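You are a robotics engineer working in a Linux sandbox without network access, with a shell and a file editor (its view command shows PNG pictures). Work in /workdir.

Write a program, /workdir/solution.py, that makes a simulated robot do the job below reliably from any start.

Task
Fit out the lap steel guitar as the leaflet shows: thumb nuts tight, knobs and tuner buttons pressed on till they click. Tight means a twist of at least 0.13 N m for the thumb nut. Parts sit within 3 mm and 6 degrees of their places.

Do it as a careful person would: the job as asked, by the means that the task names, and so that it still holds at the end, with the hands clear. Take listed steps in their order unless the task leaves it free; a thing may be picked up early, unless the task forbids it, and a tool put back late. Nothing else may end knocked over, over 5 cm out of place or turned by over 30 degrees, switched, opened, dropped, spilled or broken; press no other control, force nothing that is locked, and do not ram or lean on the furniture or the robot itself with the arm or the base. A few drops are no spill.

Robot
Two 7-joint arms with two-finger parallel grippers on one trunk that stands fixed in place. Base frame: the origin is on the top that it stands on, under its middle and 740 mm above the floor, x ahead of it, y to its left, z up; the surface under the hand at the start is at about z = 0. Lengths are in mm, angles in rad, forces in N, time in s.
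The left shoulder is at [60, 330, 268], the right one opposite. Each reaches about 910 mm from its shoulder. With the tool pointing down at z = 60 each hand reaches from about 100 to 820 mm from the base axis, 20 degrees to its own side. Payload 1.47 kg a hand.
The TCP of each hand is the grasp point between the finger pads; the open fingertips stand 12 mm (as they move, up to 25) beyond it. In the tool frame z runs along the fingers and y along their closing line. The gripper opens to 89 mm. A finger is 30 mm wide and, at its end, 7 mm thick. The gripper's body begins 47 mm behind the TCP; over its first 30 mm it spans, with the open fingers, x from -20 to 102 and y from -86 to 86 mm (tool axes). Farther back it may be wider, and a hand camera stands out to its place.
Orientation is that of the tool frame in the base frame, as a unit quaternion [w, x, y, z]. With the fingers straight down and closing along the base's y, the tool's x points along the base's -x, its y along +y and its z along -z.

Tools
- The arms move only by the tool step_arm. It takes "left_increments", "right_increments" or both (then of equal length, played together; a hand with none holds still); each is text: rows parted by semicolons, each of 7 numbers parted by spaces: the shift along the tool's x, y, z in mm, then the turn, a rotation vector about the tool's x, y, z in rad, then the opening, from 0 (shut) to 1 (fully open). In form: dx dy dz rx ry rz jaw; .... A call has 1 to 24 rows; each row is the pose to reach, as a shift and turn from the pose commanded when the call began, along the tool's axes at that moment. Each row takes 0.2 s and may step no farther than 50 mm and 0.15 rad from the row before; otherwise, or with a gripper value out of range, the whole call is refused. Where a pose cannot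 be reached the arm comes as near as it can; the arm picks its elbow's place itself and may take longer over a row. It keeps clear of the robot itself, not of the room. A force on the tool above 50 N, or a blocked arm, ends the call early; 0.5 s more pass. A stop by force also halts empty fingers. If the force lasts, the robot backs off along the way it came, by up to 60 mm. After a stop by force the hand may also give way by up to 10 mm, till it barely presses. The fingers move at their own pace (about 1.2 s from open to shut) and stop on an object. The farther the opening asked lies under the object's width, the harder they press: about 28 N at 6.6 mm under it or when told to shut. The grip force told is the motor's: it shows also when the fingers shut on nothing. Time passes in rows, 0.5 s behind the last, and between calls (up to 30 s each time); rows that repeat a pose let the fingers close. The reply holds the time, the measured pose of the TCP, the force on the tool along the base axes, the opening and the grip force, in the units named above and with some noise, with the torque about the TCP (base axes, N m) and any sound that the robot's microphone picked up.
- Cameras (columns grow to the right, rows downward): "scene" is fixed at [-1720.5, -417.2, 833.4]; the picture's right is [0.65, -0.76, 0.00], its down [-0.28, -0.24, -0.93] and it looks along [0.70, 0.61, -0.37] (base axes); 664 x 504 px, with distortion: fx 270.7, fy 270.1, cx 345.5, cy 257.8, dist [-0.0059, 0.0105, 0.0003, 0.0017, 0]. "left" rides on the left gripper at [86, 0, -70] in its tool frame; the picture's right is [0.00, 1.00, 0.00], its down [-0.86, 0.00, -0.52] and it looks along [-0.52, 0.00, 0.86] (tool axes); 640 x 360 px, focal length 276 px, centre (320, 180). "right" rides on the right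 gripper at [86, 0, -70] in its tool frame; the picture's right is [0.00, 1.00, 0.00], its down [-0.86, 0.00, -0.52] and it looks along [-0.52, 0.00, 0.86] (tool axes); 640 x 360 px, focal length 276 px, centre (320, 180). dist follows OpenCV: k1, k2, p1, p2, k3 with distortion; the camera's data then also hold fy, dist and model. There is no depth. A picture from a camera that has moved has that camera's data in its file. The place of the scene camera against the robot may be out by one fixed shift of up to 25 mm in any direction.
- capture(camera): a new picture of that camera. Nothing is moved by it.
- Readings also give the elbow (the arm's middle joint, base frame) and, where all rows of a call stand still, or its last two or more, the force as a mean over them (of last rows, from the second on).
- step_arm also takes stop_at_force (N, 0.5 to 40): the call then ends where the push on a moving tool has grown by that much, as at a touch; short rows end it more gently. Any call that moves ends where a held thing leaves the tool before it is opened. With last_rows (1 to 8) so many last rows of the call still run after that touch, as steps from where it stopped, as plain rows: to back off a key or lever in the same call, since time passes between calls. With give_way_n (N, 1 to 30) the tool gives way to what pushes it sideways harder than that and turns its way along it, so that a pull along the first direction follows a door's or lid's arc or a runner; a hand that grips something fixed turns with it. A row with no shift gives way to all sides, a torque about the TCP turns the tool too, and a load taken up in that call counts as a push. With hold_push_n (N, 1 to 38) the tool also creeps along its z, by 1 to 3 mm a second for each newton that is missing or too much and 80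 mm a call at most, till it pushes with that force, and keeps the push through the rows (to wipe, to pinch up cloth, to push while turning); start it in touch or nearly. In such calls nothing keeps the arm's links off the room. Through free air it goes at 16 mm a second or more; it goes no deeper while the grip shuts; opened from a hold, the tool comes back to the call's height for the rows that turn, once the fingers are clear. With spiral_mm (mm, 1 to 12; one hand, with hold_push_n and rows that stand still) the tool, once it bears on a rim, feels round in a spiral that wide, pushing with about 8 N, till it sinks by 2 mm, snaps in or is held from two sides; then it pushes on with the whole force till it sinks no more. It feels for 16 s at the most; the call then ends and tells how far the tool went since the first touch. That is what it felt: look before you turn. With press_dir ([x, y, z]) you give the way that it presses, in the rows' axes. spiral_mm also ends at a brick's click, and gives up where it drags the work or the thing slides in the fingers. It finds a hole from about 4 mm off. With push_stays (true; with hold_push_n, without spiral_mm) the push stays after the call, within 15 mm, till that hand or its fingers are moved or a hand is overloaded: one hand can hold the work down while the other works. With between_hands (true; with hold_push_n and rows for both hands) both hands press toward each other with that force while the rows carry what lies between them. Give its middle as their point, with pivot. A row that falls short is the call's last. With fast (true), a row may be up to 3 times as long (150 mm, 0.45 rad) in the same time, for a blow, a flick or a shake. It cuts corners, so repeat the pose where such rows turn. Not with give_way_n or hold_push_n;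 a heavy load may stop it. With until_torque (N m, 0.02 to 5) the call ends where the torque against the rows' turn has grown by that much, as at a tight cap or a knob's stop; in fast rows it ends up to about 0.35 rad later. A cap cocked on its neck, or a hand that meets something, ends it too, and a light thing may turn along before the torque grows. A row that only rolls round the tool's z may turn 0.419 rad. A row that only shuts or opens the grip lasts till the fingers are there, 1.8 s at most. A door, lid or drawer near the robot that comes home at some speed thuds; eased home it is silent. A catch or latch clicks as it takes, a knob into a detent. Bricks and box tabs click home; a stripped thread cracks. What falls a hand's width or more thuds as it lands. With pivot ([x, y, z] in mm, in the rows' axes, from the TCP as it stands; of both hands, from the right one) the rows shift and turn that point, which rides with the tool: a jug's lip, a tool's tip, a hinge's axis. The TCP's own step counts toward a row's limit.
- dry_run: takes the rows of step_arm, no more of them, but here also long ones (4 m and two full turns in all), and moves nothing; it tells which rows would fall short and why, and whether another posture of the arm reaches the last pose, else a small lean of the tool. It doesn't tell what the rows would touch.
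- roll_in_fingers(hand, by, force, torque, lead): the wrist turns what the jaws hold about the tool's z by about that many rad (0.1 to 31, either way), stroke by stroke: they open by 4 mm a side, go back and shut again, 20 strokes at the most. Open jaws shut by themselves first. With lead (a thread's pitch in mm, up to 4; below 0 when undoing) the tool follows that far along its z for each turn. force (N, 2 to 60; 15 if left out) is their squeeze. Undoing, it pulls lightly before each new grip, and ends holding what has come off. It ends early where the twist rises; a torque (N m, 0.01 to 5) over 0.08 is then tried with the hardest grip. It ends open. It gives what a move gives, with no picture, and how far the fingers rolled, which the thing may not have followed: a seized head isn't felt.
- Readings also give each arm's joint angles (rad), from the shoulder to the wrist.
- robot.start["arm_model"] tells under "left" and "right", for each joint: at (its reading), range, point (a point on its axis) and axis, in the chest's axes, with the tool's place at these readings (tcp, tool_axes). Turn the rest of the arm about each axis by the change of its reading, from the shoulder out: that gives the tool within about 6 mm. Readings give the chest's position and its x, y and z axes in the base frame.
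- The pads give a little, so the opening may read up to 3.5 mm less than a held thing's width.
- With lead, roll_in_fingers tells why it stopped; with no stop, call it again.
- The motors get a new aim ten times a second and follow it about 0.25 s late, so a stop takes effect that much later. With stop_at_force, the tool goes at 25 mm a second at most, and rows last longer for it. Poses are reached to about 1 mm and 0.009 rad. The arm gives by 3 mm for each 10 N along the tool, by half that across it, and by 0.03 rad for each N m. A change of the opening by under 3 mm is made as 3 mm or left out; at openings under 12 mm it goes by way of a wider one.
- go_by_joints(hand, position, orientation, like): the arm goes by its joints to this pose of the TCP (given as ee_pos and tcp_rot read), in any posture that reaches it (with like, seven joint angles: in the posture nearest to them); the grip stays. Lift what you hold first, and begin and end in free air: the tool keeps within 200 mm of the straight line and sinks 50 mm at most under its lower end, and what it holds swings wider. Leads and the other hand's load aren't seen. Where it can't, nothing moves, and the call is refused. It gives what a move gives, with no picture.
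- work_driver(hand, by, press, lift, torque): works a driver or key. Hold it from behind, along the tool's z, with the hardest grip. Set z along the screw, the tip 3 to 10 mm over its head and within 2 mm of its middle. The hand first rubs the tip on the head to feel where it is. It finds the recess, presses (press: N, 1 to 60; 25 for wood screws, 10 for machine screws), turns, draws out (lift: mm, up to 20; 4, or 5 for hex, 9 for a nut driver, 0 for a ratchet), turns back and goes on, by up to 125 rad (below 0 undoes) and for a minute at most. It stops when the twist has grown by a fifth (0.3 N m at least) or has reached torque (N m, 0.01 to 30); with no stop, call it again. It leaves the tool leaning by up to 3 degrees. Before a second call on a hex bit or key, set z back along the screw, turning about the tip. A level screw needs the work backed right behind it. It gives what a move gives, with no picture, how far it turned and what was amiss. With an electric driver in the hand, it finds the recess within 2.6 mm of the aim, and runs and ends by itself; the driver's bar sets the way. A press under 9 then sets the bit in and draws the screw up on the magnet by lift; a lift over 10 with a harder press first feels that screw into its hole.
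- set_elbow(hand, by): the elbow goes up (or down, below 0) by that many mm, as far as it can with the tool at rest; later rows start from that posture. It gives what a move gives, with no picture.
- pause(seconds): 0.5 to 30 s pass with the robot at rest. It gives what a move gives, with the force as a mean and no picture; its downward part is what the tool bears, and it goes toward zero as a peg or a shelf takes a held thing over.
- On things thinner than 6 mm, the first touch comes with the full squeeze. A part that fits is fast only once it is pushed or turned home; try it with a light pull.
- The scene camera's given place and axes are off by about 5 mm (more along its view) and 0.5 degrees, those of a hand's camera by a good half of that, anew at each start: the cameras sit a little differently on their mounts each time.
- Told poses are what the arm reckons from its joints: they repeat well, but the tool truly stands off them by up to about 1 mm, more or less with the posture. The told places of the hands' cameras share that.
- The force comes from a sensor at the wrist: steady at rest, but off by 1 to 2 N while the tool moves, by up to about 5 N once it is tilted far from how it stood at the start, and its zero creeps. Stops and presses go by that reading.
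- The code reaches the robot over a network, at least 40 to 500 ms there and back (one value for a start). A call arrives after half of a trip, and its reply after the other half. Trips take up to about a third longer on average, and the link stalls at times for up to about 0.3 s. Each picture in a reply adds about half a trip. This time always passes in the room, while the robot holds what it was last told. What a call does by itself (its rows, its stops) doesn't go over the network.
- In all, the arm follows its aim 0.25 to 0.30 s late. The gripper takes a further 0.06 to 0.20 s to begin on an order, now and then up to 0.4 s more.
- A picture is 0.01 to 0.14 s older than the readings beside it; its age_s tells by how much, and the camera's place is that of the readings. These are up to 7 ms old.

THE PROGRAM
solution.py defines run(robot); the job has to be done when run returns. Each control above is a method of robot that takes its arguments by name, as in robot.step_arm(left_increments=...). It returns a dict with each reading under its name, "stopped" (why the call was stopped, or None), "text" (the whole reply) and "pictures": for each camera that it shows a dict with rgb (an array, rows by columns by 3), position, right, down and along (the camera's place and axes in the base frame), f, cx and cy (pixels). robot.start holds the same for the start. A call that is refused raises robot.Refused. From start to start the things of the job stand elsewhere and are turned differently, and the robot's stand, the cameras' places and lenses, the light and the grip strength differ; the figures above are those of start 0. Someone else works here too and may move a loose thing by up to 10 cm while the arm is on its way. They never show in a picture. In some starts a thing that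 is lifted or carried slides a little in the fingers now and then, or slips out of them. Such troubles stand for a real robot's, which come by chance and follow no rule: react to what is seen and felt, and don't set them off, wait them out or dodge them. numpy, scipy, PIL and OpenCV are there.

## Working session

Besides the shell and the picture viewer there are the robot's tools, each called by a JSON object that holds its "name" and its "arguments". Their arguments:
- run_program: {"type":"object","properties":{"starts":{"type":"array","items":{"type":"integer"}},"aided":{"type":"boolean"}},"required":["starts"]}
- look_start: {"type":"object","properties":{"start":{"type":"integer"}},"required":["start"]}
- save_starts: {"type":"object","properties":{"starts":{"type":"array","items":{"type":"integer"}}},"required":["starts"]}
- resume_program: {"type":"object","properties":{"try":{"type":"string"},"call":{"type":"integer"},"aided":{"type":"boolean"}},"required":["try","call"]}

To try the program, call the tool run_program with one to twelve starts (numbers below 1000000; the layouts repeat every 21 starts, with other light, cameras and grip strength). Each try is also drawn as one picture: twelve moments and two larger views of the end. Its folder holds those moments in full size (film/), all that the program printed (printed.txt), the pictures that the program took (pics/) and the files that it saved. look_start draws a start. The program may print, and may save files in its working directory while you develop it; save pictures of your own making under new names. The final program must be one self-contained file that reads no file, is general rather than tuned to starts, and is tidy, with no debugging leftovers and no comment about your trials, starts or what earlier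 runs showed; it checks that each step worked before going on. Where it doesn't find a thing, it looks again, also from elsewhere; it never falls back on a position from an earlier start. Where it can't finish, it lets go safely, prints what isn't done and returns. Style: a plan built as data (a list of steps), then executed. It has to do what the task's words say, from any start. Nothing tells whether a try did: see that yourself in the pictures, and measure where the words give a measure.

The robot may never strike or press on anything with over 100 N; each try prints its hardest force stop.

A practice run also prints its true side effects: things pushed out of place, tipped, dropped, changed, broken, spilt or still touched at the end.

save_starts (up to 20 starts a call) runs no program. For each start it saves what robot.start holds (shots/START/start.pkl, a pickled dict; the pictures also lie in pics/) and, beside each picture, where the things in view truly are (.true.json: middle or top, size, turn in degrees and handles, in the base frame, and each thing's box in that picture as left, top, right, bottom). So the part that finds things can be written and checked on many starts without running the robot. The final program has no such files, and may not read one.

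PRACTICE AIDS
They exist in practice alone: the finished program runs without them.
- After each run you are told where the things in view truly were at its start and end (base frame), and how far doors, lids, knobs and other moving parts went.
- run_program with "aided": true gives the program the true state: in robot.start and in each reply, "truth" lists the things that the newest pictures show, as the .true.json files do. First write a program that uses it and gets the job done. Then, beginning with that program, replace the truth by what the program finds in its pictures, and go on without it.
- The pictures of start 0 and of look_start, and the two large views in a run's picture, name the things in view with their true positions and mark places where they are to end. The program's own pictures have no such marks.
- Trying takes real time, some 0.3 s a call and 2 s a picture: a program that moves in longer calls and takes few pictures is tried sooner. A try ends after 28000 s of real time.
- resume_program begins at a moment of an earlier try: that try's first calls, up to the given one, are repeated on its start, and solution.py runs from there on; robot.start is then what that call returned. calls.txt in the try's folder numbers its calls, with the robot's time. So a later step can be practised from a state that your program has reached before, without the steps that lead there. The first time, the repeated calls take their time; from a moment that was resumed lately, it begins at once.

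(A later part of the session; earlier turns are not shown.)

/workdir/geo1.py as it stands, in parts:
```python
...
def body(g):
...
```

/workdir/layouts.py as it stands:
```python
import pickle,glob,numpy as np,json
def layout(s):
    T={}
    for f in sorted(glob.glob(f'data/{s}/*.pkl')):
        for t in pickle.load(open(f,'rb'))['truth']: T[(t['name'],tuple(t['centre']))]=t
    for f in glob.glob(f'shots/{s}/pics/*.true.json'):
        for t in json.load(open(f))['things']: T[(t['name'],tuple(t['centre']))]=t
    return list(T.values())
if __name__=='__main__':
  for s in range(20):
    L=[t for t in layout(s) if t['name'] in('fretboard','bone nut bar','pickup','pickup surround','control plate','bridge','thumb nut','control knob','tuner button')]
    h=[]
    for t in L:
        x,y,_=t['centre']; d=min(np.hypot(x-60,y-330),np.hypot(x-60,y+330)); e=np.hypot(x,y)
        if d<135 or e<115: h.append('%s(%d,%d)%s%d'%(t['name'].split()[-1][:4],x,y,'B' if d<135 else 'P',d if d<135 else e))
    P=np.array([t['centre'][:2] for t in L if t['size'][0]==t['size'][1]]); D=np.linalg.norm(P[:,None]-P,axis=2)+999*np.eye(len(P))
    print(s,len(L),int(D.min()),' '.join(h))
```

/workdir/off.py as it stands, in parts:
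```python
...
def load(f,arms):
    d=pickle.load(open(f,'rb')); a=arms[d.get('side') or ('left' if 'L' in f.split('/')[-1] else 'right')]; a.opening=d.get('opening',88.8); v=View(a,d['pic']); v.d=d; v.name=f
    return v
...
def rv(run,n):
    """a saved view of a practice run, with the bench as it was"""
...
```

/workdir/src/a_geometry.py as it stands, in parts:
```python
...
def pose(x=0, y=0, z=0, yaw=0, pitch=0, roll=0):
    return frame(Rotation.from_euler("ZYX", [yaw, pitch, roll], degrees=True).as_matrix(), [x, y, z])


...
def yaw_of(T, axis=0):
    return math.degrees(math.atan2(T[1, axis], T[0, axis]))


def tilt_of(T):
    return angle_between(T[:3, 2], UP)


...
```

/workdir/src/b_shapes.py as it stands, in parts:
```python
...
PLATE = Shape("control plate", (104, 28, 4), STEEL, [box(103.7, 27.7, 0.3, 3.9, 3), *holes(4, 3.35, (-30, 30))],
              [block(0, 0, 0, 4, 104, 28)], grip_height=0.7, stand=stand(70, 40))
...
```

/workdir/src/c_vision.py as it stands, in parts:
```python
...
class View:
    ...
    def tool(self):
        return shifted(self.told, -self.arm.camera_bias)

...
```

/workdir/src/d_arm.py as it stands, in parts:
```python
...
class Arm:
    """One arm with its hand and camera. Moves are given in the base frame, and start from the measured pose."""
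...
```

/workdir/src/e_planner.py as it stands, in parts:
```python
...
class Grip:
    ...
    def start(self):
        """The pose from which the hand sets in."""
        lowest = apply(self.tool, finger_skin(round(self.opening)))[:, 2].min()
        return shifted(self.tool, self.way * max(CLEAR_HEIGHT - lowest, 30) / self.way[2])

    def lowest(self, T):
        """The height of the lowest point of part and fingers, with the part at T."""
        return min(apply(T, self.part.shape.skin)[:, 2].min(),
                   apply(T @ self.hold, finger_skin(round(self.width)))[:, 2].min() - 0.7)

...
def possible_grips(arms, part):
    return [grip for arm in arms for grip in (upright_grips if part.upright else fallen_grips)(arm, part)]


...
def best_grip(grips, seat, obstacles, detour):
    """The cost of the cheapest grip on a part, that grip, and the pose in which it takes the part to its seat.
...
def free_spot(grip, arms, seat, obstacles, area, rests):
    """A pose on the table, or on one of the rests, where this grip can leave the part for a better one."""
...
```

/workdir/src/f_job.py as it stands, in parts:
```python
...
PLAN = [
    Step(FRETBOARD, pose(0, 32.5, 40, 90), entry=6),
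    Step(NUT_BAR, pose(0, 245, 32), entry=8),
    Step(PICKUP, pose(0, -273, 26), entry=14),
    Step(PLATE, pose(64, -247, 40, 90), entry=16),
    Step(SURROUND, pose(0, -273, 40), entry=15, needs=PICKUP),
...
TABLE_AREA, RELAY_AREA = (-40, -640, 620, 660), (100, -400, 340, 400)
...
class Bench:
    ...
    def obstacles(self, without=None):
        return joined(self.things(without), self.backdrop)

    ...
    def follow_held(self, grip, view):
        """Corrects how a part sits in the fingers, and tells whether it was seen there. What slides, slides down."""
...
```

```bash
cd /workdir; cat off.py | head -60; cat t_plan.py; cat story.sh brief.sh; cat dev.py
```

```text
# offline helpers
import numpy as np,pickle,glob,time,os,sys
exec(''.join(open(f).read() for f in sorted(glob.glob('src/[a-f]_*.py'))))
np.set_printoptions(suppress=True,precision=2,linewidth=170)
from layouts import layout
SH={s.name:s for s in(FRETBOARD,SURROUND,PICKUP,BRIDGE,PLATE,NUT_BAR,KNOB,THUMB_NUT,BUTTON)}
CAL=pickle.load(open('cal.pkl','rb'))
class Stub:
    def __init__(s,side): s.side=side; s.opening=88.8; s.camera_bias=np.zeros(3); s.mount=CAMERA.copy(); s.table_colour=np.float32([.28,.38,4.77]); s.b=[]
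def load(f,arms):
    d=pickle.load(open(f,'rb')); a=arms[d.get('side') or ('left' if 'L' in f.split('/')[-1] else 'right')]; a.opening=d.get('opening',88.8); v=View(a,d['pic']); v.d=d; v.name=f
    return v
def views_of(s,files):
    arms={k:Stub(k) for k in('left','right')}
    for k,a in arms.items(): a.mount,a.camera_bias,a.table_colour=CAL[s][1][k]
    return [load(f,arms) for f in files]
def truepose(t):
    yaw=t['yaw']+(90 if t['size'][1]>t['size'][0] else 0)+(180 if t['name']=='fretboard' else 0)
    return pose(*t['centre'][:2],t['foot_top_z'][0],yaw)
def draw(v,items,S=3,others=joined()):
    im=cv2.resize(v.d['pic']['rgb'][:,:,::-1],None,fx=S,fy=S,interpolation=cv2.INTER_CUBIC); im=(255*(im/255)**.75).astype('u1')
    for sh,T in items:
        for u in v.project(v.visible(moved(T,sh.edges),others)[:,:3]): cv2.circle(im,tuple(np.int32((u+.5)*S)),int(S>1),(0,255,0),-1)
    return im
ALL={**SH,**{s.name:s for s in BYSTANDERS},'body':BODY}
def rv(run,n):
    """a saved view of a practice run, with the bench as it was"""
    d=pickle.load(open(glob.glob(f'runs/{run}*/v{n:03d}.pkl')[0],'rb')); a=Stub(d['side']); a.opening=d['opening']; a.mount=d['mount']; a.camera_bias=d['bias']; a.table_colour=d['table']
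    v=View(a,d['pic']); v.d=d; b=v.b=Bench(); b.scenery=d['scenery']
    if d['body'] is not None: b.body=Part(BODY,d['body']); b.backdrop=placed(d['body'] if d['body'][0,0]>0 else d['body']@pose(yaw=180),BACKDROP)
    b.loose=[Part(ALL[n],T) for n,T in d['loose']]; b.fitted={i:Part(ALL[n],T) for i,(n,T) in enumerate(d['fitted'])}
    v.held=None
    if d['load']:
        T=v.tool@inverse(d['load'][1]); v.held=min((p for p in b.loose if p.shape.name==d['load'][0]),key=lambda p:np.linalg.norm(p.pose[:3,3]-T[:3,3])); v.held.pose=T
    return v
def show(run,ns,out='v/m.png',S=1,cols=2,crop=None,marks=True):
    ims=[]
    for n in ns:
        v=rv(run,n); b=v.b; im=cv2.resize(v.d['pic']['rgb'][:,:,::-1],None,fx=S,fy=S,interpolation=cv2.INTER_CUBIC); im=(255*(im/255)**.75).astype('u1')
        if marks:
            for p in [b.body,*b.loose,*b.fitted.values()]:
                if p is not None:
                    for u in v.project(v.visible(moved(p.pose,p.shape.edges),b.things(p))[:,:3]): cv2.circle(im,tuple(np.int32((u+.5)*S)),int(S>1.5),(0,255,0),-1)
            m=cv2.resize(v.uncovered(joined()),None,fx=S,fy=S); im[cv2.Canny((m*255).astype('u1'),50,100)>0]=(0,0,255)
        if crop: im=im[int(crop[1]*S):int(crop[3]*S),int(crop[0]*S):int(crop[2]*S)]
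        im=np.ascontiguousarray(im); cv2.putText(im,str(n),(3,14),0,.5,(0,255,255),1); ims.append(im)
    while len(ims)%cols: ims.append(ims[0]*0)
    cv2.imwrite(out,np.vstack([np.hstack(ims[i:i+cols]) for i in range(0,len(ims),cols)]))
from off import *
import types
SEQ=[(FRETBOARD,pose(0,32.5,40,90)),(NUT_BAR,pose(0,245,32)),(PICKUP,pose(0,-273,26)),(PLATE,pose(64,-247,40,90)),(SURROUND,pose(0,-273,40)),(BRIDGE,pose(0,-337,40))]+[(THUMB_NUT,pose(x,y,52)) for x,y in STUDS]+[(KNOB,pose(x,y,45)) for x,y in POTS]+[(BUTTON,pose(x,y,49)) for x,y in TUNERS]
for s in map(int,sys.argv[1:]) if sys.argv[1:] else range(20):
    rob=types.SimpleNamespace(start=pickle.load(open(f'shots/{s}/start.pkl','rb'))); arms=[Arm(rob,k) for k in('left','right')]
    B=CAL[s][0]; parts=[Part(SH[t['name']],truepose(t)) for t in layout(s) if t['name'] in SH]
    fixed=joined(ROBOT,placed(B,joined(BODY.solids,BACKDROP)),placed(B@pose(-42,515,0,8),BYSTANDERS[0].solids),placed(B@pose(-42,-525),BYSTANDERS[1].solids),*[placed(shifted(p.pose,-12*UP),p.shape.stand) for p in parts if p.shape.stand is not None]); done=[]; out=[]; t0=time.time()
    obs=lambda w:joined(fixed,*[p.solids for p in parts+done if p is not w])
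    for sh,seat in SEQ:
        seat=B@seat
        for k in range(2):
            c,g,goal=min((best_grip(possible_grips(arms,p),seat,obs(p),12 if sh.round else 25) for p in parts if p.shape is sh),key=lambda r:r[0],default=(NO_WAY,None,None))
            if g is None: out.append('**%s NONE'%sh.name); break
            txt='%s:%s%.0f'%(sh.name.split()[-1][:4],g.arm.side[0],c)+(' L%d'%(g.slant/1.4) if (g.slant/1.4) else '')+(' end' if g.width!=sh.size[1] else '')+(' o%d'%(g.hold@pose(z=fingertip(g.width)))[0,3] if not sh.round and g.cost>.1 else '')+(' n' if g.opening<min(88,g.width+15) else '')
            if goal is not None: out.append(txt); parts.remove(g.part); done.append(Part(sh,goal)); break
            T=free_spot(g,arms,seat,obs(g.part),(100,-400,340,400),[]); out.append(txt+' ->'+('**NOSPOT' if T is None else '(%d,%d)'%tuple(T[:2,3])))
            if T is None: break
            g.part.pose=T
    print(s,'%.0fs'%(time.time()-t0),' | '.join(out),flush=True)
#!/bin/bash
grep -vE "^\.$|in_place|follow_body|see body|  see |    find |press \(|heard: snap$|  ! |take True" "$1"/printed.txt | sed -n "${2:-1},${3:-10000}p" | sed -E 's/\(cpu [0-9.]+\)//; s/^\[ *([0-9]+) +([0-9]+)\.[0-9]\] +/\1 /; s/ ; .*//; s/; the commanded pose.*//; s/ on the body//; s/-0\.0/0/g; s/ F \[.*\]//' | cut -c1-${4:-150}
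#!/bin/bash
# the notable lines of a run
grep -E "Trouble|Not done|HIGH|  ! |  ~ |REFUSED|take False|get_ready|DROP|NEIGHBOUR|drag_clear|not noticed|  add |start_thread|BUDGET|survey|fitted out|end;|  go |Error|error|find [a-z ]+ [0-9]+ *$" "$1"/printed.txt | grep -v "heard: snap$" | cut -c1-${2:-220}


# ===== practice wrapper (never part of the final program) =====
import pickle as _pk, time as _tm, traceback as _tb, sys as _sys
np.set_printoptions(suppress=True, precision=2, linewidth=200)
_S = dict(n=0, t=0.0, pic=0, truth=[], job=None, t0=_tm.time())
class _Budget(BaseException): pass
def _log(*a): print('[%3d %6.1f]' % (_S['n'], _S['t']), *a, flush=True)
def _p(T): return '(%.1f %.1f %.1f y%.1f t%.1f)' % (*T[:3, 3], yaw_of(T), tilt_of(T))
def _err(shape, T):
    body = shape.name == 'body'; name = 'lap steel body' if body else shape.name
    c = apply(T, [0, 0, 30] if body else shape.middle); L = [t for t in _S['truth'] or [] if t['name'] == name]
    if not L: return ''
    t = min(L, key=lambda t: np.linalg.norm(c - t['centre']))
    return 'err%s tilt %s' % ((c - t['centre']).round(1), t['tilt'])
class _Bot:
    def __init__(s, r): s.r = r; s.start = r.start; s.Refused = r.Refused; _S['t'] = r.start['time']
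    def __getattr__(s, name):
        def f(**kw):
            _S['n'] += 1
            if _S['n'] > DEV_CALLS or _S['t'] > DEV_TIME: raise _Budget()
            try: r = getattr(s.r, name)(**kw)
            except s.Refused as e: _log('REFUSED', name, str(e)[:300]); _S['n'] -= 1; raise
            if r.get('time'): _S['t'] = r['time']
            if r.get('pictures'): _S['truth'] = r.get('truth'); _S['last'] = r['pictures']
            x = ' | '.join(l for l in r['text'].split('\n') if not l.split(':')[0].startswith(('left_', 'right_', 'chest', 'time', 'stops so far')) and 'allow a turn' not in l and 'head pan' not in l and 'every row is in' not in l)
            if name != 'capture' and x.strip(' |') and not ('changed by as much' in x and len(x) < 220 and 'heard' not in x): _log('  ~', name, x[:400])
            return r
        return f
def _wrap(cls, name, show):
    g = getattr(cls, name)
    def f(self, *a, **k):
        c = _tm.process_time()
        try: out = g(self, *a, **k)
        except Trouble as e: _log('  !', name, e); raise
        m = show(self, out, *a, **k); c = _tm.process_time() - c
        if m is not None: _log(' ', name, m, '(cpu %.1f)' % c if c > 1.5 else '')
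        return out
    setattr(cls, name, f)
def _look(arm, view):
    _S['pic'] += 1; b = _S['job'].bench; pic = _S['last'][arm.side]
    st = lambda p: (p.shape.name, p.pose)
    _pk.dump(dict(pic=pic, side=arm.side, opening=arm.opening, mount=arm.mount, bias=arm.camera_bias, table=arm.table_colour, truth=_S['truth'], n=_S['n'],
                  body=b.body and b.body.pose, loose=[st(p) for p in b.loose if not p.lost], fitted=[st(p) for p in b.fitted.values()], scenery=b.scenery,
                  load=arm.load and (arm.load.part.shape.name, arm.load.hold)), open('v%03d.pkl' % _S['n'], 'wb'))
_wrap(Arm, 'look', _look)
_wrap(Arm, 'go', lambda arm, o, goal, q: None if np.abs(q - arm.joints).max() < .2 and offset(goal, arm.pose)[0] < 2 else '%s %s wanted %s got %s %s' % (arm.side, _p(goal), q, arm.joints, _p(arm.pose)))
_loc2 = locate_twice
def locate_twice(shape, guess, view, others, narrow, wide, axes=np.eye(3)):
    s = _loc2(shape, guess, view, others, narrow, wide, axes); m = shape.middle if shape.name != 'body' else apply(inverse(guess), view.tool[:3, 3] * [1, 1, 0] + [0, 0, 40])
    _log('    see', shape.name, 'fit %.2f share %.2f' % (s.fit, s.share), 'd', (apply(s.pose, m) - apply(guess, m)) @ axes, np.degrees(rotation_rad(s.pose @ inverse(guess))) @ axes, _err(shape, s.pose)); return s
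_find = find
def find(shape, views, *a, **k):
    F = _find(shape, views, *a, **k)
    if _quiet: return F
    _log('    find', shape.name, len(views), ' ; '.join('%s %.2f(f%.2f s%.2f c%.2f) %s' % (_p(s.pose), s.score, s.fit, s.share, s.colour, _err(shape, s.pose)) for s in F)); return F
def _inplace(b, ok, step, view):
    part = b.fitted[step]; s = locate(part.shape, part.pose, [view], b.things(part), [1, 1, 1, 1, 1, 0.7])
    return '%s fit %.2f share %.2f col %.2f d %s %.1fdeg %s' % (ok, s.fit, s.share, s.colour, s.pose[:3, 3] - part.pose[:3, 3], offset(s.pose, part.pose)[1], _err(part.shape, part.pose))
_wrap(Bench, 'in_place', lambda b, ok, step, view: (lambda m: None if 'share 0.00' in m or _sys._getframe(4).f_code.co_name == 'review' or _sys._getframe(3).f_code.co_name == '<genexpr>' else m)(_inplace(b, ok, step, view)))
_fn = Bench.follow_neighbours
def _nb(b, part, views):
    global _quiet
    old = [(p, p.pose) for p in b.loose]; _quiet = True; _fn(b, part, views); _quiet = False
    for p, T in old:
        if offset(T, p.pose)[0] > 3: _log('  NEIGHBOUR', p.shape.name, _p(T), '->', _p(p.pose), _err(p.shape, p.pose))
Bench.follow_neighbours = _nb; _quiet = False
_wrap(Bench, 'follow_body', lambda b, o, v: '%s %s' % (_p(b.body.pose), _err(BODY, b.body.pose)))
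_wrap(Bench, 'find_body', lambda b, s, *a: '%s fit %.2f share %.2f %s' % (_p(s.pose), s.fit, s.share, _err(BODY, s.pose)))
_wrap(Job, 'survey', lambda j, o, *a: 'body %s %s mounts %s' % (_p(j.bench.body.pose), _err(BODY, j.bench.body.pose), [(inverse(CAMERA) @ a.mount)[:3, 3] for a in j.arms]))
_wrap(Job, 'drag_clear', lambda j, o, p: '%s %s' % (p.shape.name, _p(p.pose)))
_wrap(Job, 'choose', lambda j, o, step: 'NONE' if o[0] is None else '%s %s at %s tool %s lean %d w %d open %d %s' % (o[0].arm.side, step.shape.name, _p(o[0].part.pose), _p(o[0].tool), o[0].slant / 1.4, o[0].width, o[0].opening, 'RELAY %d' % o[0].relays if o[1] is None else ''))
_wrap(Job, 'take', lambda j, o, g: '%s opening %.1f' % (o, g.arm.opening))
_wrap(Job, 'get_ready', lambda j, o, g: None if o else 'False  shunned %d' % len(j.shunned))
_wrap(Job, 'lower', lambda j, gap, g, T, *a, **k: 'gap %.2f at %s off %s F %s%s' % (gap, _p(T), (g.arm.pose @ inverse(g.hold))[:2, 3] - T[:2, 3], g.arm.force, '  <<<<< HIGH' if gap > 1.2 else ''))
_wrap(Job, 'start_thread', lambda j, o, g: '%s bottom %.1f F %s' % (o, (g.arm.pose @ inverse(g.hold))[2, 3], g.arm.force))
_wrap(Job, 'carry_out', lambda j, o, step: '%s %s  ======== real %.0f s' % (step, j.done(step), _tm.time() - _S['t0']))
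_wrap(Bench, 'candidates', lambda b, L, shape, views, *a: '%s %d views: ' % (shape.name, len(views)) + ' ; '.join('%s ev%.2f(f%.2f s%.2f c%.2f) %s' % (_p(s.pose), s.evidence, s.fit, s.share, s.colour, _err(shape, s.pose)) for s in L[:3]))
_wrap(Bench, 'add', lambda b, o, p: '%s %s %s' % (p.shape.name, _p(p.pose), 'loose' if p in b.loose else 'FITTED'))
_wrap(Job, 'review', lambda j, o: 'left: %s' % [str(s) for s in PLAN if not j.done(s)])
_shift = Arm.shift
def _sh(arm, by, *a, **k):
    o = _shift(arm, by, *a, **k)
    if _sys._getframe(1).f_code.co_name == 'press' and arm.clicked and by[2] < 0: _log('      press', _p(arm.pose), arm.force)
    return o
Arm.shift = _sh
_init = Job.__init__
def _i(j, r): _init(j, r); _S['job'] = j
Job.__init__ = _i
_run = run
DEV_TIME, DEV_CALLS = 2000, 1000
def run(robot):
    try: _run(_Bot(robot))
    except _Budget: print('BUDGET EXHAUSTED')
    print('-' * 2500)
    _log('end; real %.0f s' % (_tm.time() - _S['t0']))
```

```bash
cd /workdir; ./story.sh runs/034_start11 0 2000 150 | head -150; cat x_slip.py
```

```text
# practice only: lets each kind of part go once during a carry, to exercise the recovery
_todo = set(SEARCH_ORDER); _rng = []
_bring = Job.bring
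def _br(job, arm, goal):
    if not _rng: _rng.append(np.random.default_rng(int(abs(arm.robot.start['left_ee_pos'][0]) * 10) + SALT))
    if arm.load and arm.load.part.shape in _todo:
        shape = arm.load.part.shape; _todo.discard(shape); share = _rng[0].uniform(0, 1.05)
        for other in job.arms:
            if other is not arm: job.park(other)
        stops = route(arm, goal, joined(TABLE, job.bench.obstacles(arm.load.part)))
        path = [q for a, b in zip([arm.joints] + [s[1] for s in stops], [s[1] for s in stops]) for q in np.linspace(a, b, 10)]
        k = min(int(share * len(path)), len(path) - 1)
        for s in stops[:k // 10]: arm.go(*s)
        arm.go(arm.chain.forward(path[k])[0], path[k])
        _log('DROP', shape.name, 'share %.2f' % share, _p(arm.pose @ inverse(arm.load.hold)))
        w = arm.load.width; arm.set_jaw(w + 6)
        arm.set_jaw(0)
        _log('not noticed', arm.opening)
    return _bring(job, arm, goal)
Job.bring = _br
class _Skip(Exception): pass
def _sk(job, step): raise _Skip()
Job.screw = _sk
_co = Job.carry_out; _n = {}
def _c(job, step):
    _n[step.shape] = _n.get(step.shape, 0) + 1
    if _n[step.shape] > 1 and step.shape.round: return
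    with suppress(_Skip): _co(job, step)
Job.carry_out = _c
PASSES = 1; SALT = 2; DEV_TIME, DEV_CALLS = 2200, 1200sed: -e expression #1, char 7: invalid usage of line address 0
```

```bash
cd /workdir; ./story.sh runs/034_start11 1 2000 150 | head -170
```

```text
21 find_body (370.3 53.0 0 y0.1 t0.0) fit 0.46 share 12.32 err[-1.7 -2.  -0. ] tilt 0 
34 survey body (371.9 55.1 0.0 y0 t0.0) err[-0.1  0.1  0. ] tilt 0 mounts [array([-0.76, -0.4 , -3.89]), array([-2.99, -0.86, -1.41])] 
34 choose left fretboard at (259.9 234.8 12.0 y90.0 t0.0) tool (259.9 234.8 34.4 y-90.0 t180.0) lean 0 w 58 open 74  
44 DROP fretboard share 0.85 (296.2 106.5 79.8 y89.7 t0.1)
Trouble with the fretboard at (0, 32): the part slipped out of the fingers.
52 candidates fretboard 3 views: (298.3 106.4 22.5 y88.8 t14.0) ev1.97(f0.84 s4.53 c0.63) err[-0.4 -0.4 -0.6] tilt 14 
52 add fretboard (298.3 106.4 22.5 y88.8 t14.0) loose 
52 choose NONE 
58 drag_clear fretboard (280.8 136.7 22.5 y88.8 t14.0) 
64 candidates fretboard 3 views: (291.3 123.7 21.5 y-92.4 t14.0) ev-0.12(f0.37 s4.52 c0.74) err[ 0.6 -1.1  1.4] tilt 13 
70 candidates fretboard 3 views: (291.2 125.5 20.9 y87.5 t13.5) ev1.08(f0.64 s4.47 c0.62) err[0.5 0.7 0.8] tilt 13 
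76 candidates fretboard 3 views: (291.3 125.3 20.8 y87.5 t14.0) ev1.21(f0.65 s4.80 c0.66) err[0.6 0.5 0.7] tilt 13 
76 add fretboard (291.3 125.3 20.8 y87.5 t14.0) loose 
76 choose right fretboard at (291.3 125.3 20.8 y87.5 t14.0) tool (286.1 23.0 42.9 y87.5 t180.0) lean 0 w 57 open 66 RELAY 1 
91 lower gap -0.77 at (260.6 234.8 19.4 y90.0 t13.5) off [-0.   -0.24] 
100 candidates fretboard 3 views: (260.0 234.9 12.3 y89.9 t0.6) ev1.17(f0.70 s3.94 c0.65) err[ 0.1 -0.1  0.3] tilt 0 
100 add fretboard (260.1 235.0 12.0 y89.9 t0.0) loose 
100 choose left fretboard at (260.1 235.0 12.0 y89.9 t0.0) tool (260.1 235.0 34.4 y89.9 t180.0) lean 0 w 58 open 74  
117 lower gap -0.11 at (371.8 87.6 40.0 y90.0 t0.0) off [-0.17 -0.83] 
120 carry_out the fretboard at (0, 32) True  ======== real 298 s 
120 choose left bone nut bar at (140.2 -30.4 0.0 y100.6 t0.0) tool (141.4 -30.2 41.6 y10.6 t160.0) lean 20 w 58 open 74  
122 go left (170.6 -24.7 97.4 y10.6 t160.0) wanted [ 1.11 03  0.    2.49  0.46  0.83  0.96] got [ 0.91 03  0.2   2.49  0.47  0.83  0.95] (170.5 -24.7 
130 DROP bone nut bar share 0.56 (331.8 139.1 69.4 y44.8 t11.1)
Trouble with the bone nut bar at (0, 245): the part slipped out of the fingers.
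138 candidates bone nut bar 3 views: (253.4 149.6 6.9 y128.5 t93.0) ev0.69(f0.85 s1.54 c0.99) err[-0.5  0.5 -0.7] tilt 85
138 add bone nut bar (253.4 149.6 6.9 y128.5 t93.0) loose 
138 choose left bone nut bar at (253.4 149.6 6.9 y128.5 t93.0) tool (251.0 147.6 30.2 y-141.5 t155.0) lean -25 w 58 open 74 RELAY 2 
149 REFUSED go_by_joints it found no way there; nothing moved
152 go left (248.9 36.9 102.5 y89.5 t145.9) wanted [ 1.15  0.22  0.    2.17 -0.24  1.32  2.84] got [ 0.75  0.24  0.42  2.16 -0.32  1.34  2.91] (248.9 
157 lower gap 4.05 at (250.0 38.5 7.5 y0.0 t93.0) off [09 -0.82]  <<<<< HIGH 
Trouble with the bone nut bar at (0, 245): the part met something on its way down.
165 lower gap 3.96 at (250.0 38.5 7.5 y0.0 t93.0) off [ 0.59 -0.11]  <<<<< HIGH 
174 candidates bone nut bar 3 views: (249.1 60.5 4.1 y-0.2 t91.0) ev0.97(f0.79 s2.50 c1.00) err[ 0.   0.  -0.1] tilt 90 
174 add bone nut bar (249.1 60.5 4.1 y-0.2 t91.0) loose 
174 choose left bone nut bar at (249.1 60.5 4.1 y-0.2 t91.0) tool (249.0 49.0 25.9 y-0.2 t180.0) lean 0 w 23 open 39 RELAY 2 
189 lower gap 0.54 at (250.0 38.5 4.5 y180.0 t91.0) off [ 0.01 -0.43] 
198 candidates bone nut bar 3 views: (249.5 38.4 3.2 y-0.1 t88.7) ev0.65(f0.75 s1.86 c1.00) err[-0.5 -0.1 -0.5] tilt 90 
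198 add bone nut bar (249.5 38.4 3.2 y-0.1 t88.7) loose 
198 choose left bone nut bar at (249.5 38.4 3.2 y-0.1 t88.7) tool (249.5 53.9 26.5 y89.9 t155.0) lean 0 w 58 open 74 RELAY 1 
209 REFUSED go_by_joints it found no way there; nothing moved
211 go left (249.9 72.2 101.1 y-90.2 t124.2) wanted [ 0.54 -0.36  0.    3.02  1.74  0.8  -2.56] got [ 1.66 -1.   -1.45  3.16  0.36 -0.1  -1.77] (250.8
215 lower gap -0.61 at (250.0 51.7 5.9 y179.8 t8.7) off [07 07] 
224 candidates bone nut bar 3 views: (249.0 53.1 -0.1 y1.7 t0.2) ev1.28(f0.83 s3.00 c0.95) err[ 0.1  0.1 -0.6] tilt 0 
224 add bone nut bar (249.1 53.1 0 y1.6 t0.0) loose 
224 choose left bone nut bar at (249.1 53.1 0 y1.6 t0.0) tool (249.1 53.1 41.3 y1.6 t180.0) lean 0 w 8 open 24  
240 lower gap 0.34 at (371.8 299.9 31.9 y-0.1 t0.0) off [ 0.3  -0.12] 
243 carry_out the bone nut bar at (0, 245) True  ======== real 541 s 
243 choose right pickup at (230.5 -36.2 -0.1 y95.9 t0.0) tool (230.5 -36.2 41.8 y95.9 t180.0) lean 0 w 22 open 38  
254 DROP pickup share 0.32 (292.4 -84.7 75.7 y64.1 t0.4)
Trouble with the pickup at (0, -273): the part slipped out of the fingers.
262 candidates pickup 3 views: (348.8 -68.3 54.2 y90.1 t90.1) ev0.02(f0.43 s0.94 c0.38) err[197.3  10.7  43.2] tilt 90 
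268 candidates pickup 3 views: (157.2 -91.7 11.6 y145.0 t93.4) ev0.54(f0.71 s1.77 c0.99) err[-0.5 -0.8 -0.3] tilt 90
274 candidates pickup 3 views: (157.0 -91.0 12.1 y143.2 t92.4) ev0.38(f0.57 s2.19 c1.00) err[-0.3 -0.4  0.5] tilt 90 
274 add pickup (157.0 -91.0 12.1 y143.2 t92.4) loose 
274 NEIGHBOUR control knob (182.7 -66.2 0 y0.0 t0.0) -> (111.4 -80.1 0.0 y0 t0.0) err[ 0.4 -0.1  0. ] tilt 0
274 choose right pickup at (157.0 -91.0 12.1 y143.2 t92.4) tool (168.8 -75.2 24.6 y53.2 t145.0) lean 0 w 70 open 86 RELAY 1 
291 lower gap 0.75 at (250.0 49.4 3.7 y-178.6 t2.4) off [ 0.34 -0.24] 
300 candidates pickup 3 views: (250.6 48.7 0.4 y-0.4 t0.7) ev0.86(f0.70 s2.91 c0.83) err[ 0.4 -0.2 -0.1] tilt 0 
300 add pickup (250.3 48.7 0.0 y-0.7 t0.0) loose 
300 choose right pickup at (250.3 48.7 0.0 y-0.7 t0.0) tool (250.3 48.7 42.0 y-0.7 t180.0) lean 0 w 22 open 38  
315 lower gap 0.17 at (371.1 -218.2 25.8 y-0.1 t0.0) off [0.61 0.11] 
318 carry_out the pickup at (0, -273) True  ======== real 674 s 
318 choose right control plate at (163.3 -155.9 12.0 y106.2 t0.0) tool (157.5 -135.9 37.5 y106.2 t180.0) lean 0 w 28 open 44  
321 get_ready False  shunned 0 
321 choose right control plate at (151.7 -158.5 12.0 y122.6 t0.0) tool (146.1 -149.7 37.5 y-57.4 t180.0) lean 0 w 28 open 44  
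330 DROP control plate share 0.77 (376.3 -174.0 100.4 y95.6 t3.2)
Trouble with the control plate at (64, -247): the part slipped out of the fingers.
338 candidates control plate 3 views: (375.0 -175.2 50.3 y95.3 t10.7) ev0.73(f0.67 s2.72 c1.00) err[0.1 0.1 1.3] tilt 10 
338 add control plate (375.0 -175.2 50.3 y95.3 t10.7) loose 
338 choose right control plate at (375.0 -175.2 50.3 y95.3 t10.7) tool (375.7 -181.7 77.1 y-84.7 t145.0) lean 25 w 28 open 44 RELAY 1 
341 NEIGHBOUR pickup surround (250.0 -138.7 0 y88.6 t0.0) -> (218.5 -141.1 0.0 y7.3 t0.0) err[14.5  2.9 -0.5] tilt 0
Trouble with the control plate at (64, -247): there is no free spot on the table.
354 lower gap -0.28 at (375.0 -175.2 50.3 y95.3 t10.7) off [-0.23  0.32] 
363 candidates control plate 3 views: (374.6 -173.3 50.4 y-84.7 t10.4) ev0.73(f0.67 s2.72 c1.00) err[0.7 0.1 1.4] tilt 10 
363 add control plate (374.6 -173.3 50.4 y-84.7 t10.4) loose 
363 choose right control plate at (374.6 -173.3 50.4 y-84.7 t10.4) tool (372.3 -147.2 68.7 y95.3 t180.0) lean 0 w 28 open 44 RELAY 1 
Trouble with the control plate at (64, -247): there is no free spot on the table.
381 lower gap 0.20 at (374.6 -173.3 50.4 y-84.7 t10.4) off [0.47 0.07] 
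390 candidates control plate 3 views: (375.1 -172.8 49.9 y95.7 t10.3) ev0.72(f0.66 s2.73 c1.00) err[0.2 0.6 0.9] tilt 10 
390 add control plate (375.1 -172.8 49.9 y95.7 t10.3) loose 
390 choose right control plate at (375.1 -172.8 49.9 y95.7 t10.3) tool (374.1 -161.9 70.5 y95.7 t128.0) lean -25 w 28 open 44 RELAY 1 
Trouble with the control plate at (64, -247): there is no free spot on the table.
406 lower gap 0.01 at (375.1 -172.8 49.9 y95.7 t10.3) off [ 0.35 01] 
415 candidates control plate 3 views: (375.0 -172.6 50.2 y95.6 t10.1) ev0.80(f0.69 s2.74 c1.00) err[0.1 0.8 1.2] tilt 10 
415 add control plate (375.0 -172.6 50.2 y95.6 t10.1) loose 
415 choose left control plate at (375.0 -172.6 50.2 y95.6 t10.1) tool (372.6 -146.5 68.7 y95.6 t180.0) lean 0 w 28 open 44 RELAY 1 
Trouble with the control plate at (64, -247): there is no free spot on the table.
432 lower gap 0.14 at (375.0 -172.6 50.2 y95.6 t10.1) off [ 0.27 -0.32] 
441 candidates control plate 3 views: (375.1 -172.4 48.3 y95.4 t9.3) ev1.02(f0.81 s2.51 c1.00) err[ 0.  -0.1 -0.7] tilt 10 
441 add control plate (375.1 -172.4 48.3 y95.4 t9.3) loose 
441 choose left control plate at (375.1 -172.4 48.3 y95.4 t9.3) tool (377.3 -196.0 80.2 y-84.6 t155.0) lean -25 w 28 open 44 RELAY 1 
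Trouble with the control plate at (64, -247): there is no free spot on the table.
457 lower gap 0.51 at (375.1 -172.4 48.3 y95.4 t9.3) off [ 0.5  -0.69] 
459 carry_out the control plate at (64, -247) False  ======== real 1069 s 
459 choose right pickup surround at (216.4 -142.1 0.0 y6.8 t0.0) tool (216.4 -142.1 25.7 y6.8 t180.0) lean 0 w 42 open 58  
464 get_ready False  shunned 1 
471 candidates pickup surround 3 views: (203.9 -143.2 0.5 y6.8 t0.3) ev0.97(f0.76 s2.74 c1.00) err[-0.1  0.8 -0. ] tilt 0
471 add pickup surround (203.8 -143.4 0.0 y6.8 t0.0) loose 
471 choose right pickup surround at (203.8 -143.4 0.0 y6.8 t0.0) tool (212.5 -142.4 25.7 y-173.2 t180.0) lean 0 w 42 open 58  
481 DROP pickup surround share 0.50 (279.0 -153.9 80.2 y-76.6 t0.2)
Trouble with the pickup surround at (0, -273): the part slipped out of the fingers.
489 candidates pickup surround 3 views: (229.0 -162.6 0.7 y-59.6 t0.6) ev1.07(f0.77 s2.90 c1.00) err[-0.   0.4  0.2] tilt 180 
489 add pickup surround (228.7 -162.8 0.0 y-59.4 t0.0) loose 
489 choose right pickup surround at (228.7 -162.8 0.0 y-59.4 t0.0) tool (228.7 -162.8 25.7 y120.6 t180.0) lean 0 w 42 open 58  
504 lower gap 18.79 at (371.9 -217.8 40.3 y179.9 t0.0) off [1.02 1.19]  <<<<< HIGH 
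511 lower gap 18.90 at (371.7 -217.9 40.2 y179.9 t0.0) off [ 0.36 06]  <<<<< HIGH 
512 ~ step_arm the right tool went since the first touch: [1.8, -1.3, 0.0]
519 lower gap 18.83 at (371.9 -218.3 40.3 y179.9 t0.0) off [1.56 0.45]  <<<<< HIGH 
520 ~ step_arm the right tool went since the first touch: [-2.1, -0.7, 0.0]
527 lower gap 18.92 at (371.9 -218.1 40.2 y179.9 t0.0) off [0.49 0.5 ]  <<<<< HIGH 
528 ~ step_arm the right tool went since the first touch: [-2.4, 1.7, -0.4]
Trouble with the pickup surround at (0, -273): the pickup surround does not go onto its seat.
536 lower gap 0.69 at (250.0 -50.0 0.0 y90.0 t0.0) off [ 0.14 -0.18] 
545 candidates pickup surround 3 views: (249.9 -50.0 0.5 y-90.1 t0.3) ev1.07(f0.77 s2.90 c1.00)  
545 add pickup surround (249.8 -50.2 0.0 y-90.1 t0.0) loose 
545 choose right pickup surround at (249.8 -50.2 0.0 y-90.1 t0.0) tool (249.8 -50.2 25.7 y89.9 t180.0) lean 0 w 42 open 58  
560 lower gap 18.69 at (371.8 -218.1 40.3 y179.9 t0.0) off [0.84 0.38]  <<<<< HIGH 
567 lower gap 19.09 at (371.9 -218.1 40.3 y179.9 t0.0) off [0.41 0.07]  <<<<< HIGH 
568 ~ step_arm the right tool went since the first touch: [0.6, 2.1, -0.5]
575 lower gap 18.89 at (371.8 -218.0 40.3 y179.9 t0.0) off [0.79 0.45]  <<<<< HIGH 
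576 ~ step_arm the right tool went since the first touch: [-0.1, 1.7, -0.5]
583 lower gap 19.08 at (372.0 -218.1 40.3 y179.9 t0.0) off [0.78 0.09]  <<<<< HIGH 
584 ~ step_arm the right tool went since the first touch: [2.5, -0.8, 0.0]
Trouble with the pickup surround at (0, -273): the pickup surround does not go onto its seat.
592 lower gap 0.85 at (250.0 -50.0 0.0 y90.0 t0.0) off [0.57 0.13] 
601 candidates pickup surround 3 views: (250.2 -49.8 0.7 y90.3 t0.2) ev1.08(f0.77 s2.90 c1.00) err[0.2 0.3 0.2] tilt 180 
601 add pickup surround (250.0 -50.0 0.0 y90.3 t0.0) loose 
601 choose right pickup surround at (250.0 -50.0 0.0 y90.3 t0.0) tool (250.0 -50.0 25.7 y-89.7 t180.0) lean 0 w 42 open 58  
617 lower gap 18.88 at (371.8 -218.3 40.2 y179.9 t0.0) off [ 0.47 -0.43]  <<<<< HIGH 
624 lower gap 19.22 at (371.9 -218.0 40.2 y179.9 t0.0) off [0.75 0.48]  <<<<< HIGH 
625 ~ step_arm the right tool went since the first touch: [0.8, -2.7, 0.0]
632 lower gap 19.00 at (371.8 -218.2 40.3 y179.9 t0.0) off [ 0.06 05]  <<<<< HIGH 
633 ~ step_arm the right tool went since the first touch: [0.0, -2.8, 0.1]
640 lower gap 18.66 at (371.9 -218.1 40.5 y179.9 t0.0) off [0.33 0.33]  <<<<< HIGH 
641 ~ step_arm the right tool went since the first touch: [-0.4, -2.9, -0.1]
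Trouble with the pickup surround at (0, -273): the pickup surround does not go onto its seat.
649 lower gap 1.19 at (250.0 -50.0 0.0 y90.0 t0.0) off [0.2  0.17] 
658 candidates pickup surround 3 views: (249.5 -49.8 0.6 y-89.7 t0.2) ev1.10(f0.78 s2.90 c1.00)  
658 add pickup surround (249.4 -49.9 0.0 y-89.8 t0.0) loose 
658 choose left pickup surround at (249.4 -49.9 0.0 y-89.8 t0.0) tool (249.4 -49.9 25.7 y-89.8 t180.0) lean 0 w 42 open 58  
662 go left (249.4 -49.9 97.2 y-89.8 t180.0) wanted [ 1.11  0.06  0.    2.39  0.    0.7  -0.46] got [ 0.9   0.06  0.21  2.39 02  0.69 -0.44] (248.7 -4
675 lower gap 18.68 at (371.7 -217.8 40.2 y-0.1 t0.0) off [ 0.42 -0.45]  <<<<< HIGH 
682 lower gap 19.15 at (371.6 -218.0 40.0 y-0.1 t0.0) off [ 0.49 -0.34]  <<<<< HIGH 
683 ~ step_arm the left tool went since the first touch: [0.4, -3.1, 0.0]
690 lower gap 18.98 at (371.8 -217.9 40.0 y-0.1 t0.0) off [0.75 0.65]  <<<<< HIGH 
691 ~ step_arm the left tool went since the first touch: [-0.3, -3.4, 0.1]
698 lower gap 19.23 at (371.7 -218.0 39.9 y-0.1 t0.0) off [-0.25 -0.76]  <<<<< HIGH 
699 ~ step_arm the left tool went since the first touch: [1.0, -2.6, 0.1]
Trouble with the pickup surround at (0, -273): the pickup surround does not go onto its seat.
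706 lower gap 0.76 at (250.0 -50.0 0.0 y90.0 t0.0) off [ 0.07 -0.12] 
715 candidates pickup surround 3 views: (250.0 -50.0 -0.5 y90.0 t0.3) ev1.41(f0.89 s2.90 c0.99)  
715 add pickup surround (250.2 -50.2 0 y89.9 t0.0) loose 
715 choose left pickup surround at (250.2 -50.2 0 y89.9 t0.0) tool (250.2 -50.2 25.6 y89.9 t180.0) lean 0 w 42 open 58  
731 lower gap 19.05 at (371.8 -218.1 40.0 y0 t0.0) off [ 0.32 -0.18]  <<<<< HIGH 
738 lower gap 18.85 at (371.9 -217.9 40.1 y0 t0.0) off [0.46 0.24]  <<<<< HIGH 
739 ~ step_arm the left tool went since the first touch: [1.0, -2.3, 0.2]
746 lower gap 19.19 at (371.8 -217.8 40.0 y-0.1 t0.0) off [ 0.64 -0.17]  <<<<< HIGH 
747 ~ step_arm the left tool went since the first touch: [-1.9, -0.4, -14.7] | stopped in row 2 (left hand): it sank and bears again, or is held from 
756 lower gap 4.98 at (371.7 -217.9 40.0 y-0.1 t0.0) off [ 0.59 -0.32]  <<<<< HIGH 
757 ~ step_arm the left tool went since the first touch: [0.3, 1.0, -0.2]
Trouble with the pickup surround at (0, -273): the pickup surround does not go onto its seat.
765 lower gap 0.27 at (250.0 -50.0 0.0 y90.0 t0.0) off [ 0.39 -0.16] 
767 carry_out the pickup surround at (0, -273) False  ======== real 1769 s 
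767 choose right bridge at (245.5 -280.5 0 y98.5 t0.0) tool (245.1 -278.0 31.4 y98.5 t160.0) lean 20 w 26 open 42  
779 DROP bridge share 0.15 (250.3 -240.4 80.1 y87.8 t1.4)
Trouble with the bridge at (0, -337): the part slipped out of the fingers.
787 candidates bridge 3 views: (263.4 -240.8 18.0 y77.5 t179.3) ev0.57(f0.69 s2.01 c0.98)  
787 add bridge (263.4 -240.8 18.0 y77.5 t179.3) loose 
787 choose right bridge at (263.4 -240.8 18.0 y77.5 t179.3) tool (255.6 -239.1 15.9 y-12.5 t180.0) lean 0 w 84 open 88 RELAY 3 
802 lower gap 9.43 at (250.0 -50.1 17.0 y-135.0 t179.3) off [0.14 0.36]  <<<<< HIGH 
```

```bash
cd /workdir; timeout 560 python3 t_plan.py 2>&1 | cut -c1-110
```

```text
0 21s fret:l1 | bar:l11 L20 end o0 | pick:r0 | plat:r11 o-20 | surr:r1 | brid:r9 L10 end o0 | nut:r14 L15 ->(3
1 20s fret:l1 | bar:l0 | pick:r1 | plat:l24 o31 | surr:r1 | brid:r8 L20 o6 | nut:r0 | nut:r14 L15 ->(225,-150)
2 31s fret:l1 | bar:l11 L20 end o0 | pick:r0 | plat:r9 o-31 | surr:r1 | brid:r7 L20 o-6 | nut:r7 | nut:r20 L35
3 41s fret:l17 L30 o6 | bar:l0 | pick:r1 | plat:r12 o10 | surr:r4 o8 | brid:r11 L20 o2 n | nut:r7 | nut:r52 L3
4 22s fret:l1 | bar:l1 | pick:r0 | plat:r12 o-10 | surr:r1 | brid:r7 L20 o-6 | nut:r4 | nut:r15 L25 ->(300,-37
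5 21s fret:l1 | bar:l4 o17 | pick:r1 | plat:r47 L-10 o25 | surr:r1 | brid:r7 L20 o6 | nut:r4 | nut:r14 L15 ->(
6 23s fret:l1 | bar:l2 | pick:r1 | plat:r20 o31 | surr:r1 | brid:r10 L10 end o0 | nut:r14 L15 ->(225,-150) | n
7 45s fret:l5 | bar:l131 L30 end o0 | pick:r1 | plat:r20 o-10 | surr:r6 L10 o-6 | brid:r40 L30 o19 ->(225,-50)
8 24s fret:r1 | bar:l0 | pick:r1 | plat:r13 o-10 | surr:r9 L20 o-6 | brid:r7 L20 o6 | nut:r0 | nut:r15 L25 ->(
9 26s fret:l5 | bar:l47 L30 end o0 | pick:r1 | plat:r14 o20 | surr:r8 L10 o11 | brid:r13 L20 o-2 | nut:r15 L25
10 49s fret:r1 | bar:l8 L10 end o0 | pick:r1 | plat:r21 L20 o-14 | surr:r17 L10 o-14 n | brid:r7 L20 o6 | nut:
11 24s fret:l1 | bar:l11 L20 end o0 | pick:r1 | plat:r7 o-20 | surr:r17 L10 o20 n | brid:r7 L20 o-6 | nut:r4 |
12 38s fret:r1 | bar:l0 | pick:r1 | plat:r23 L20 o-25 | surr:r9 L20 o-6 | brid:r7 L20 o6 | nut:r0 | nut:r15 L2
13 24s fret:r1 | bar:l0 | pick:r1 | plat:r9 o-10 | surr:r15 L20 o-6 | brid:r4 L10 o6 | nut:r15 L25 ->(250,-150
14 39s fret:r1 | bar:l8 L20 o0 | pick:r1 | plat:r28 L20 o16 | surr:r8 L10 o-6 n | brid:r8 L10 o6 | nut:r4 | nu
15 46s fret:l1 | bar:l2 | pick:r1 | plat:r3 o-10 | surr:r5 | brid:r8 L10 end o0 | nut:r15 L25 ->(300,-375) | n
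16 37s fret:r1 | bar:l8 L10 end o0 | pick:r0 | plat:r17 L20 o-4 | surr:r9 L20 o-6 | brid:r7 L10 o6 n | nut:r15
17 24s fret:r1 | bar:l11 L20 end o0 | pick:r1 | plat:r12 L10 o-14 | surr:r9 L20 o-6 | brid:r4 L10 o6 | nut:r15
```

```bash
cd /workdir; grep -nE "^\[ *3(3[8-9]|4[0-9]|5[0-4]) " runs/034_start11/printed.txt | cut -c1-230; ls runs/034_start11/v3[3-7]*.pkl
```

```text
130:[338  721.2]   candidates control plate 3 views: (375.0 -175.2 50.3 y95.3 t10.7) ev0.73(f0.67 s2.72 c1.00) err[0.1 0.1 1.3] tilt 10 (cpu 2.2)
131:[338  721.2]   add control plate (375.0 -175.2 50.3 y95.3 t10.7) loose 
132:[338  721.2]   choose right control plate at (375.0 -175.2 50.3 y95.3 t10.7) tool (375.7 -181.7 77.1 y-84.7 t145.0) lean 25 w 28 open 44 RELAY 1 (cpu 14.9)
133:[341  744.0]   NEIGHBOUR pickup surround (250.0 -138.7 -0.0 y88.6 t0.0) -> (218.5 -141.1 0.0 y7.3 t0.0) err[14.5  2.9 -0.5] tilt 0
134:[347  752.7]   take True opening 27.9 
135:[348  752.7]     see control plate fit 0.30 share 0.50 d [-0.26 -0.21  0.25] [-0.05  0.17 -0.14] err[ 0.2 -1.3  0.9] tilt 10
137:[349  752.7]     see control plate fit 0.38 share 0.50 d [-0.37 -0.19  0.26] [-0.05  0.02 -0.1 ] err[ 0.1 -1.3  0.8] tilt 10
138:[354  766.9]   lower gap -0.28 at (375.0 -175.2 50.3 y95.3 t10.7) off [-0.23  0.32] F [-0.1  0.2  0.2] 
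runs/034_start11/v334.pkl
runs/034_start11/v336.pkl
runs/034_start11/v338.pkl
runs/034_start11/v341.pkl
runs/034_start11/v345.pkl
runs/034_start11/v348.pkl
runs/034_start11/v349.pkl
runs/034_start11/v359.pkl
runs/034_start11/v361.pkl
runs/034_start11/v363.pkl
runs/034_start11/v366.pkl
runs/034_start11/v370.pkl
runs/034_start11/v373.pkl
runs/034_start11/v374.pkl
```

```bash
cd /workdir; cat > t_spot.py <<'EOF'
from off import *
import types
rob=types.SimpleNamespace(start=pickle.load(open('shots/11/start.pkl','rb'))); arms=[Arm(rob,k) for k in('left','right')]
v=rv('034_start11',341); b=v.b
for p in b.loose: print(p.shape.name,p.pose[:3,3],yaw_of(p.pose),tilt_of(p.pose))
part=[p for p in b.loose if p.shape is PLATE][0]
seat=b.body.pose@PLAN[3].seat
c,g,goal=best_grip(possible_grips(arms,part),seat,b.obstacles(part),25)
print(c,g.arm.side,g.tool[:3,3],g.slant,g.relays,goal, g.leaves)
t=time.time(); print(free_spot(g,arms,seat,b.obstacles(part),RELAY_AREA,[]),time.time()-t)
v=rv('034_start11',348); b2=v.b; print(v.d['load'][1]-g.hold)
g.hold=v.d['load'][1]
b2.follow_held(g,v); print(v.d['load'][1]-g.hold)
t=time.time(); print(free_spot(g,arms,seat,b2.obstacles(v.held),RELAY_AREA,[]),time.time()-t)
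print(g.lowest(g.leaves))
EOF
python3 t_spot.py
```

```text
pickup surround [ 250.03 -138.71   -0.01] 88.56538183921197 0.0001481094275807372
bridge [ 245.43 -280.72   -0.  ] 98.71771386335583 0.00010050986566288513
control knob [184.27 -10.06  -0.03] 4.75081474648996e-05 0.0008818812276124867
control knob [111.11 -79.88  -0.01] 1.0608865970026644e-06 0.0001255627924062981
thumb nut [  94.47 -179.06    0.  ] 1.1780804084422171e-05 0.00020734047247447833
thumb nut [ 267.56 -375.68    0.  ] -2.2444024342806286e-06 5.7735555117289574e-05
tuner button [ 96.85 175.03   0.02] -1.8050465439525658e-05 0.00013023056959871352
tuner button [185.73 101.61   0.03] -2.8563461666214268e-05 0.001241052432156441
tuner button [113.78 259.09   0.05] -6.216757354946729e-06 0.00018512521844859554
tuner button [107.65 131.23   0.02] 5.886956826945654e-06 0.00017415308237105445
tuner button [147.43 120.81   0.02] 1.1849201749918573e-05 0.0005206416420387268
tuner button [ 53.82 227.87   0.02] -1.985624647046847e-06 4.090992534852077e-05
control plate [ 374.98 -175.21   50.31] 95.27746585976838 10.672759218390702
66.13908860947977 right [ 375.07 -174.85   72.95] 0.0 1 None [[ 1.    0.   -0.    0.  ]
 [-0.    1.   -0.06  0.12]
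 [ 0.    0.06  1.    5.36]
 [ 0.    0.    0.    1.  ]]
None 3.257333517074585
[[-1.69  0.    0.53 -7.31]
 [-0.05  2.    0.02  0.22]
 [-0.88 -0.12  0.28  3.64]
 [ 0.    0.    0.    0.  ]]
[[-0. -0.  0. -0.]
 [-0.  0.  0. -0.]
 [-0. -0. -0.  0.]
 [ 0.  0.  0.  0.]]
None 1.0661816596984863
2.5496710640270797
```

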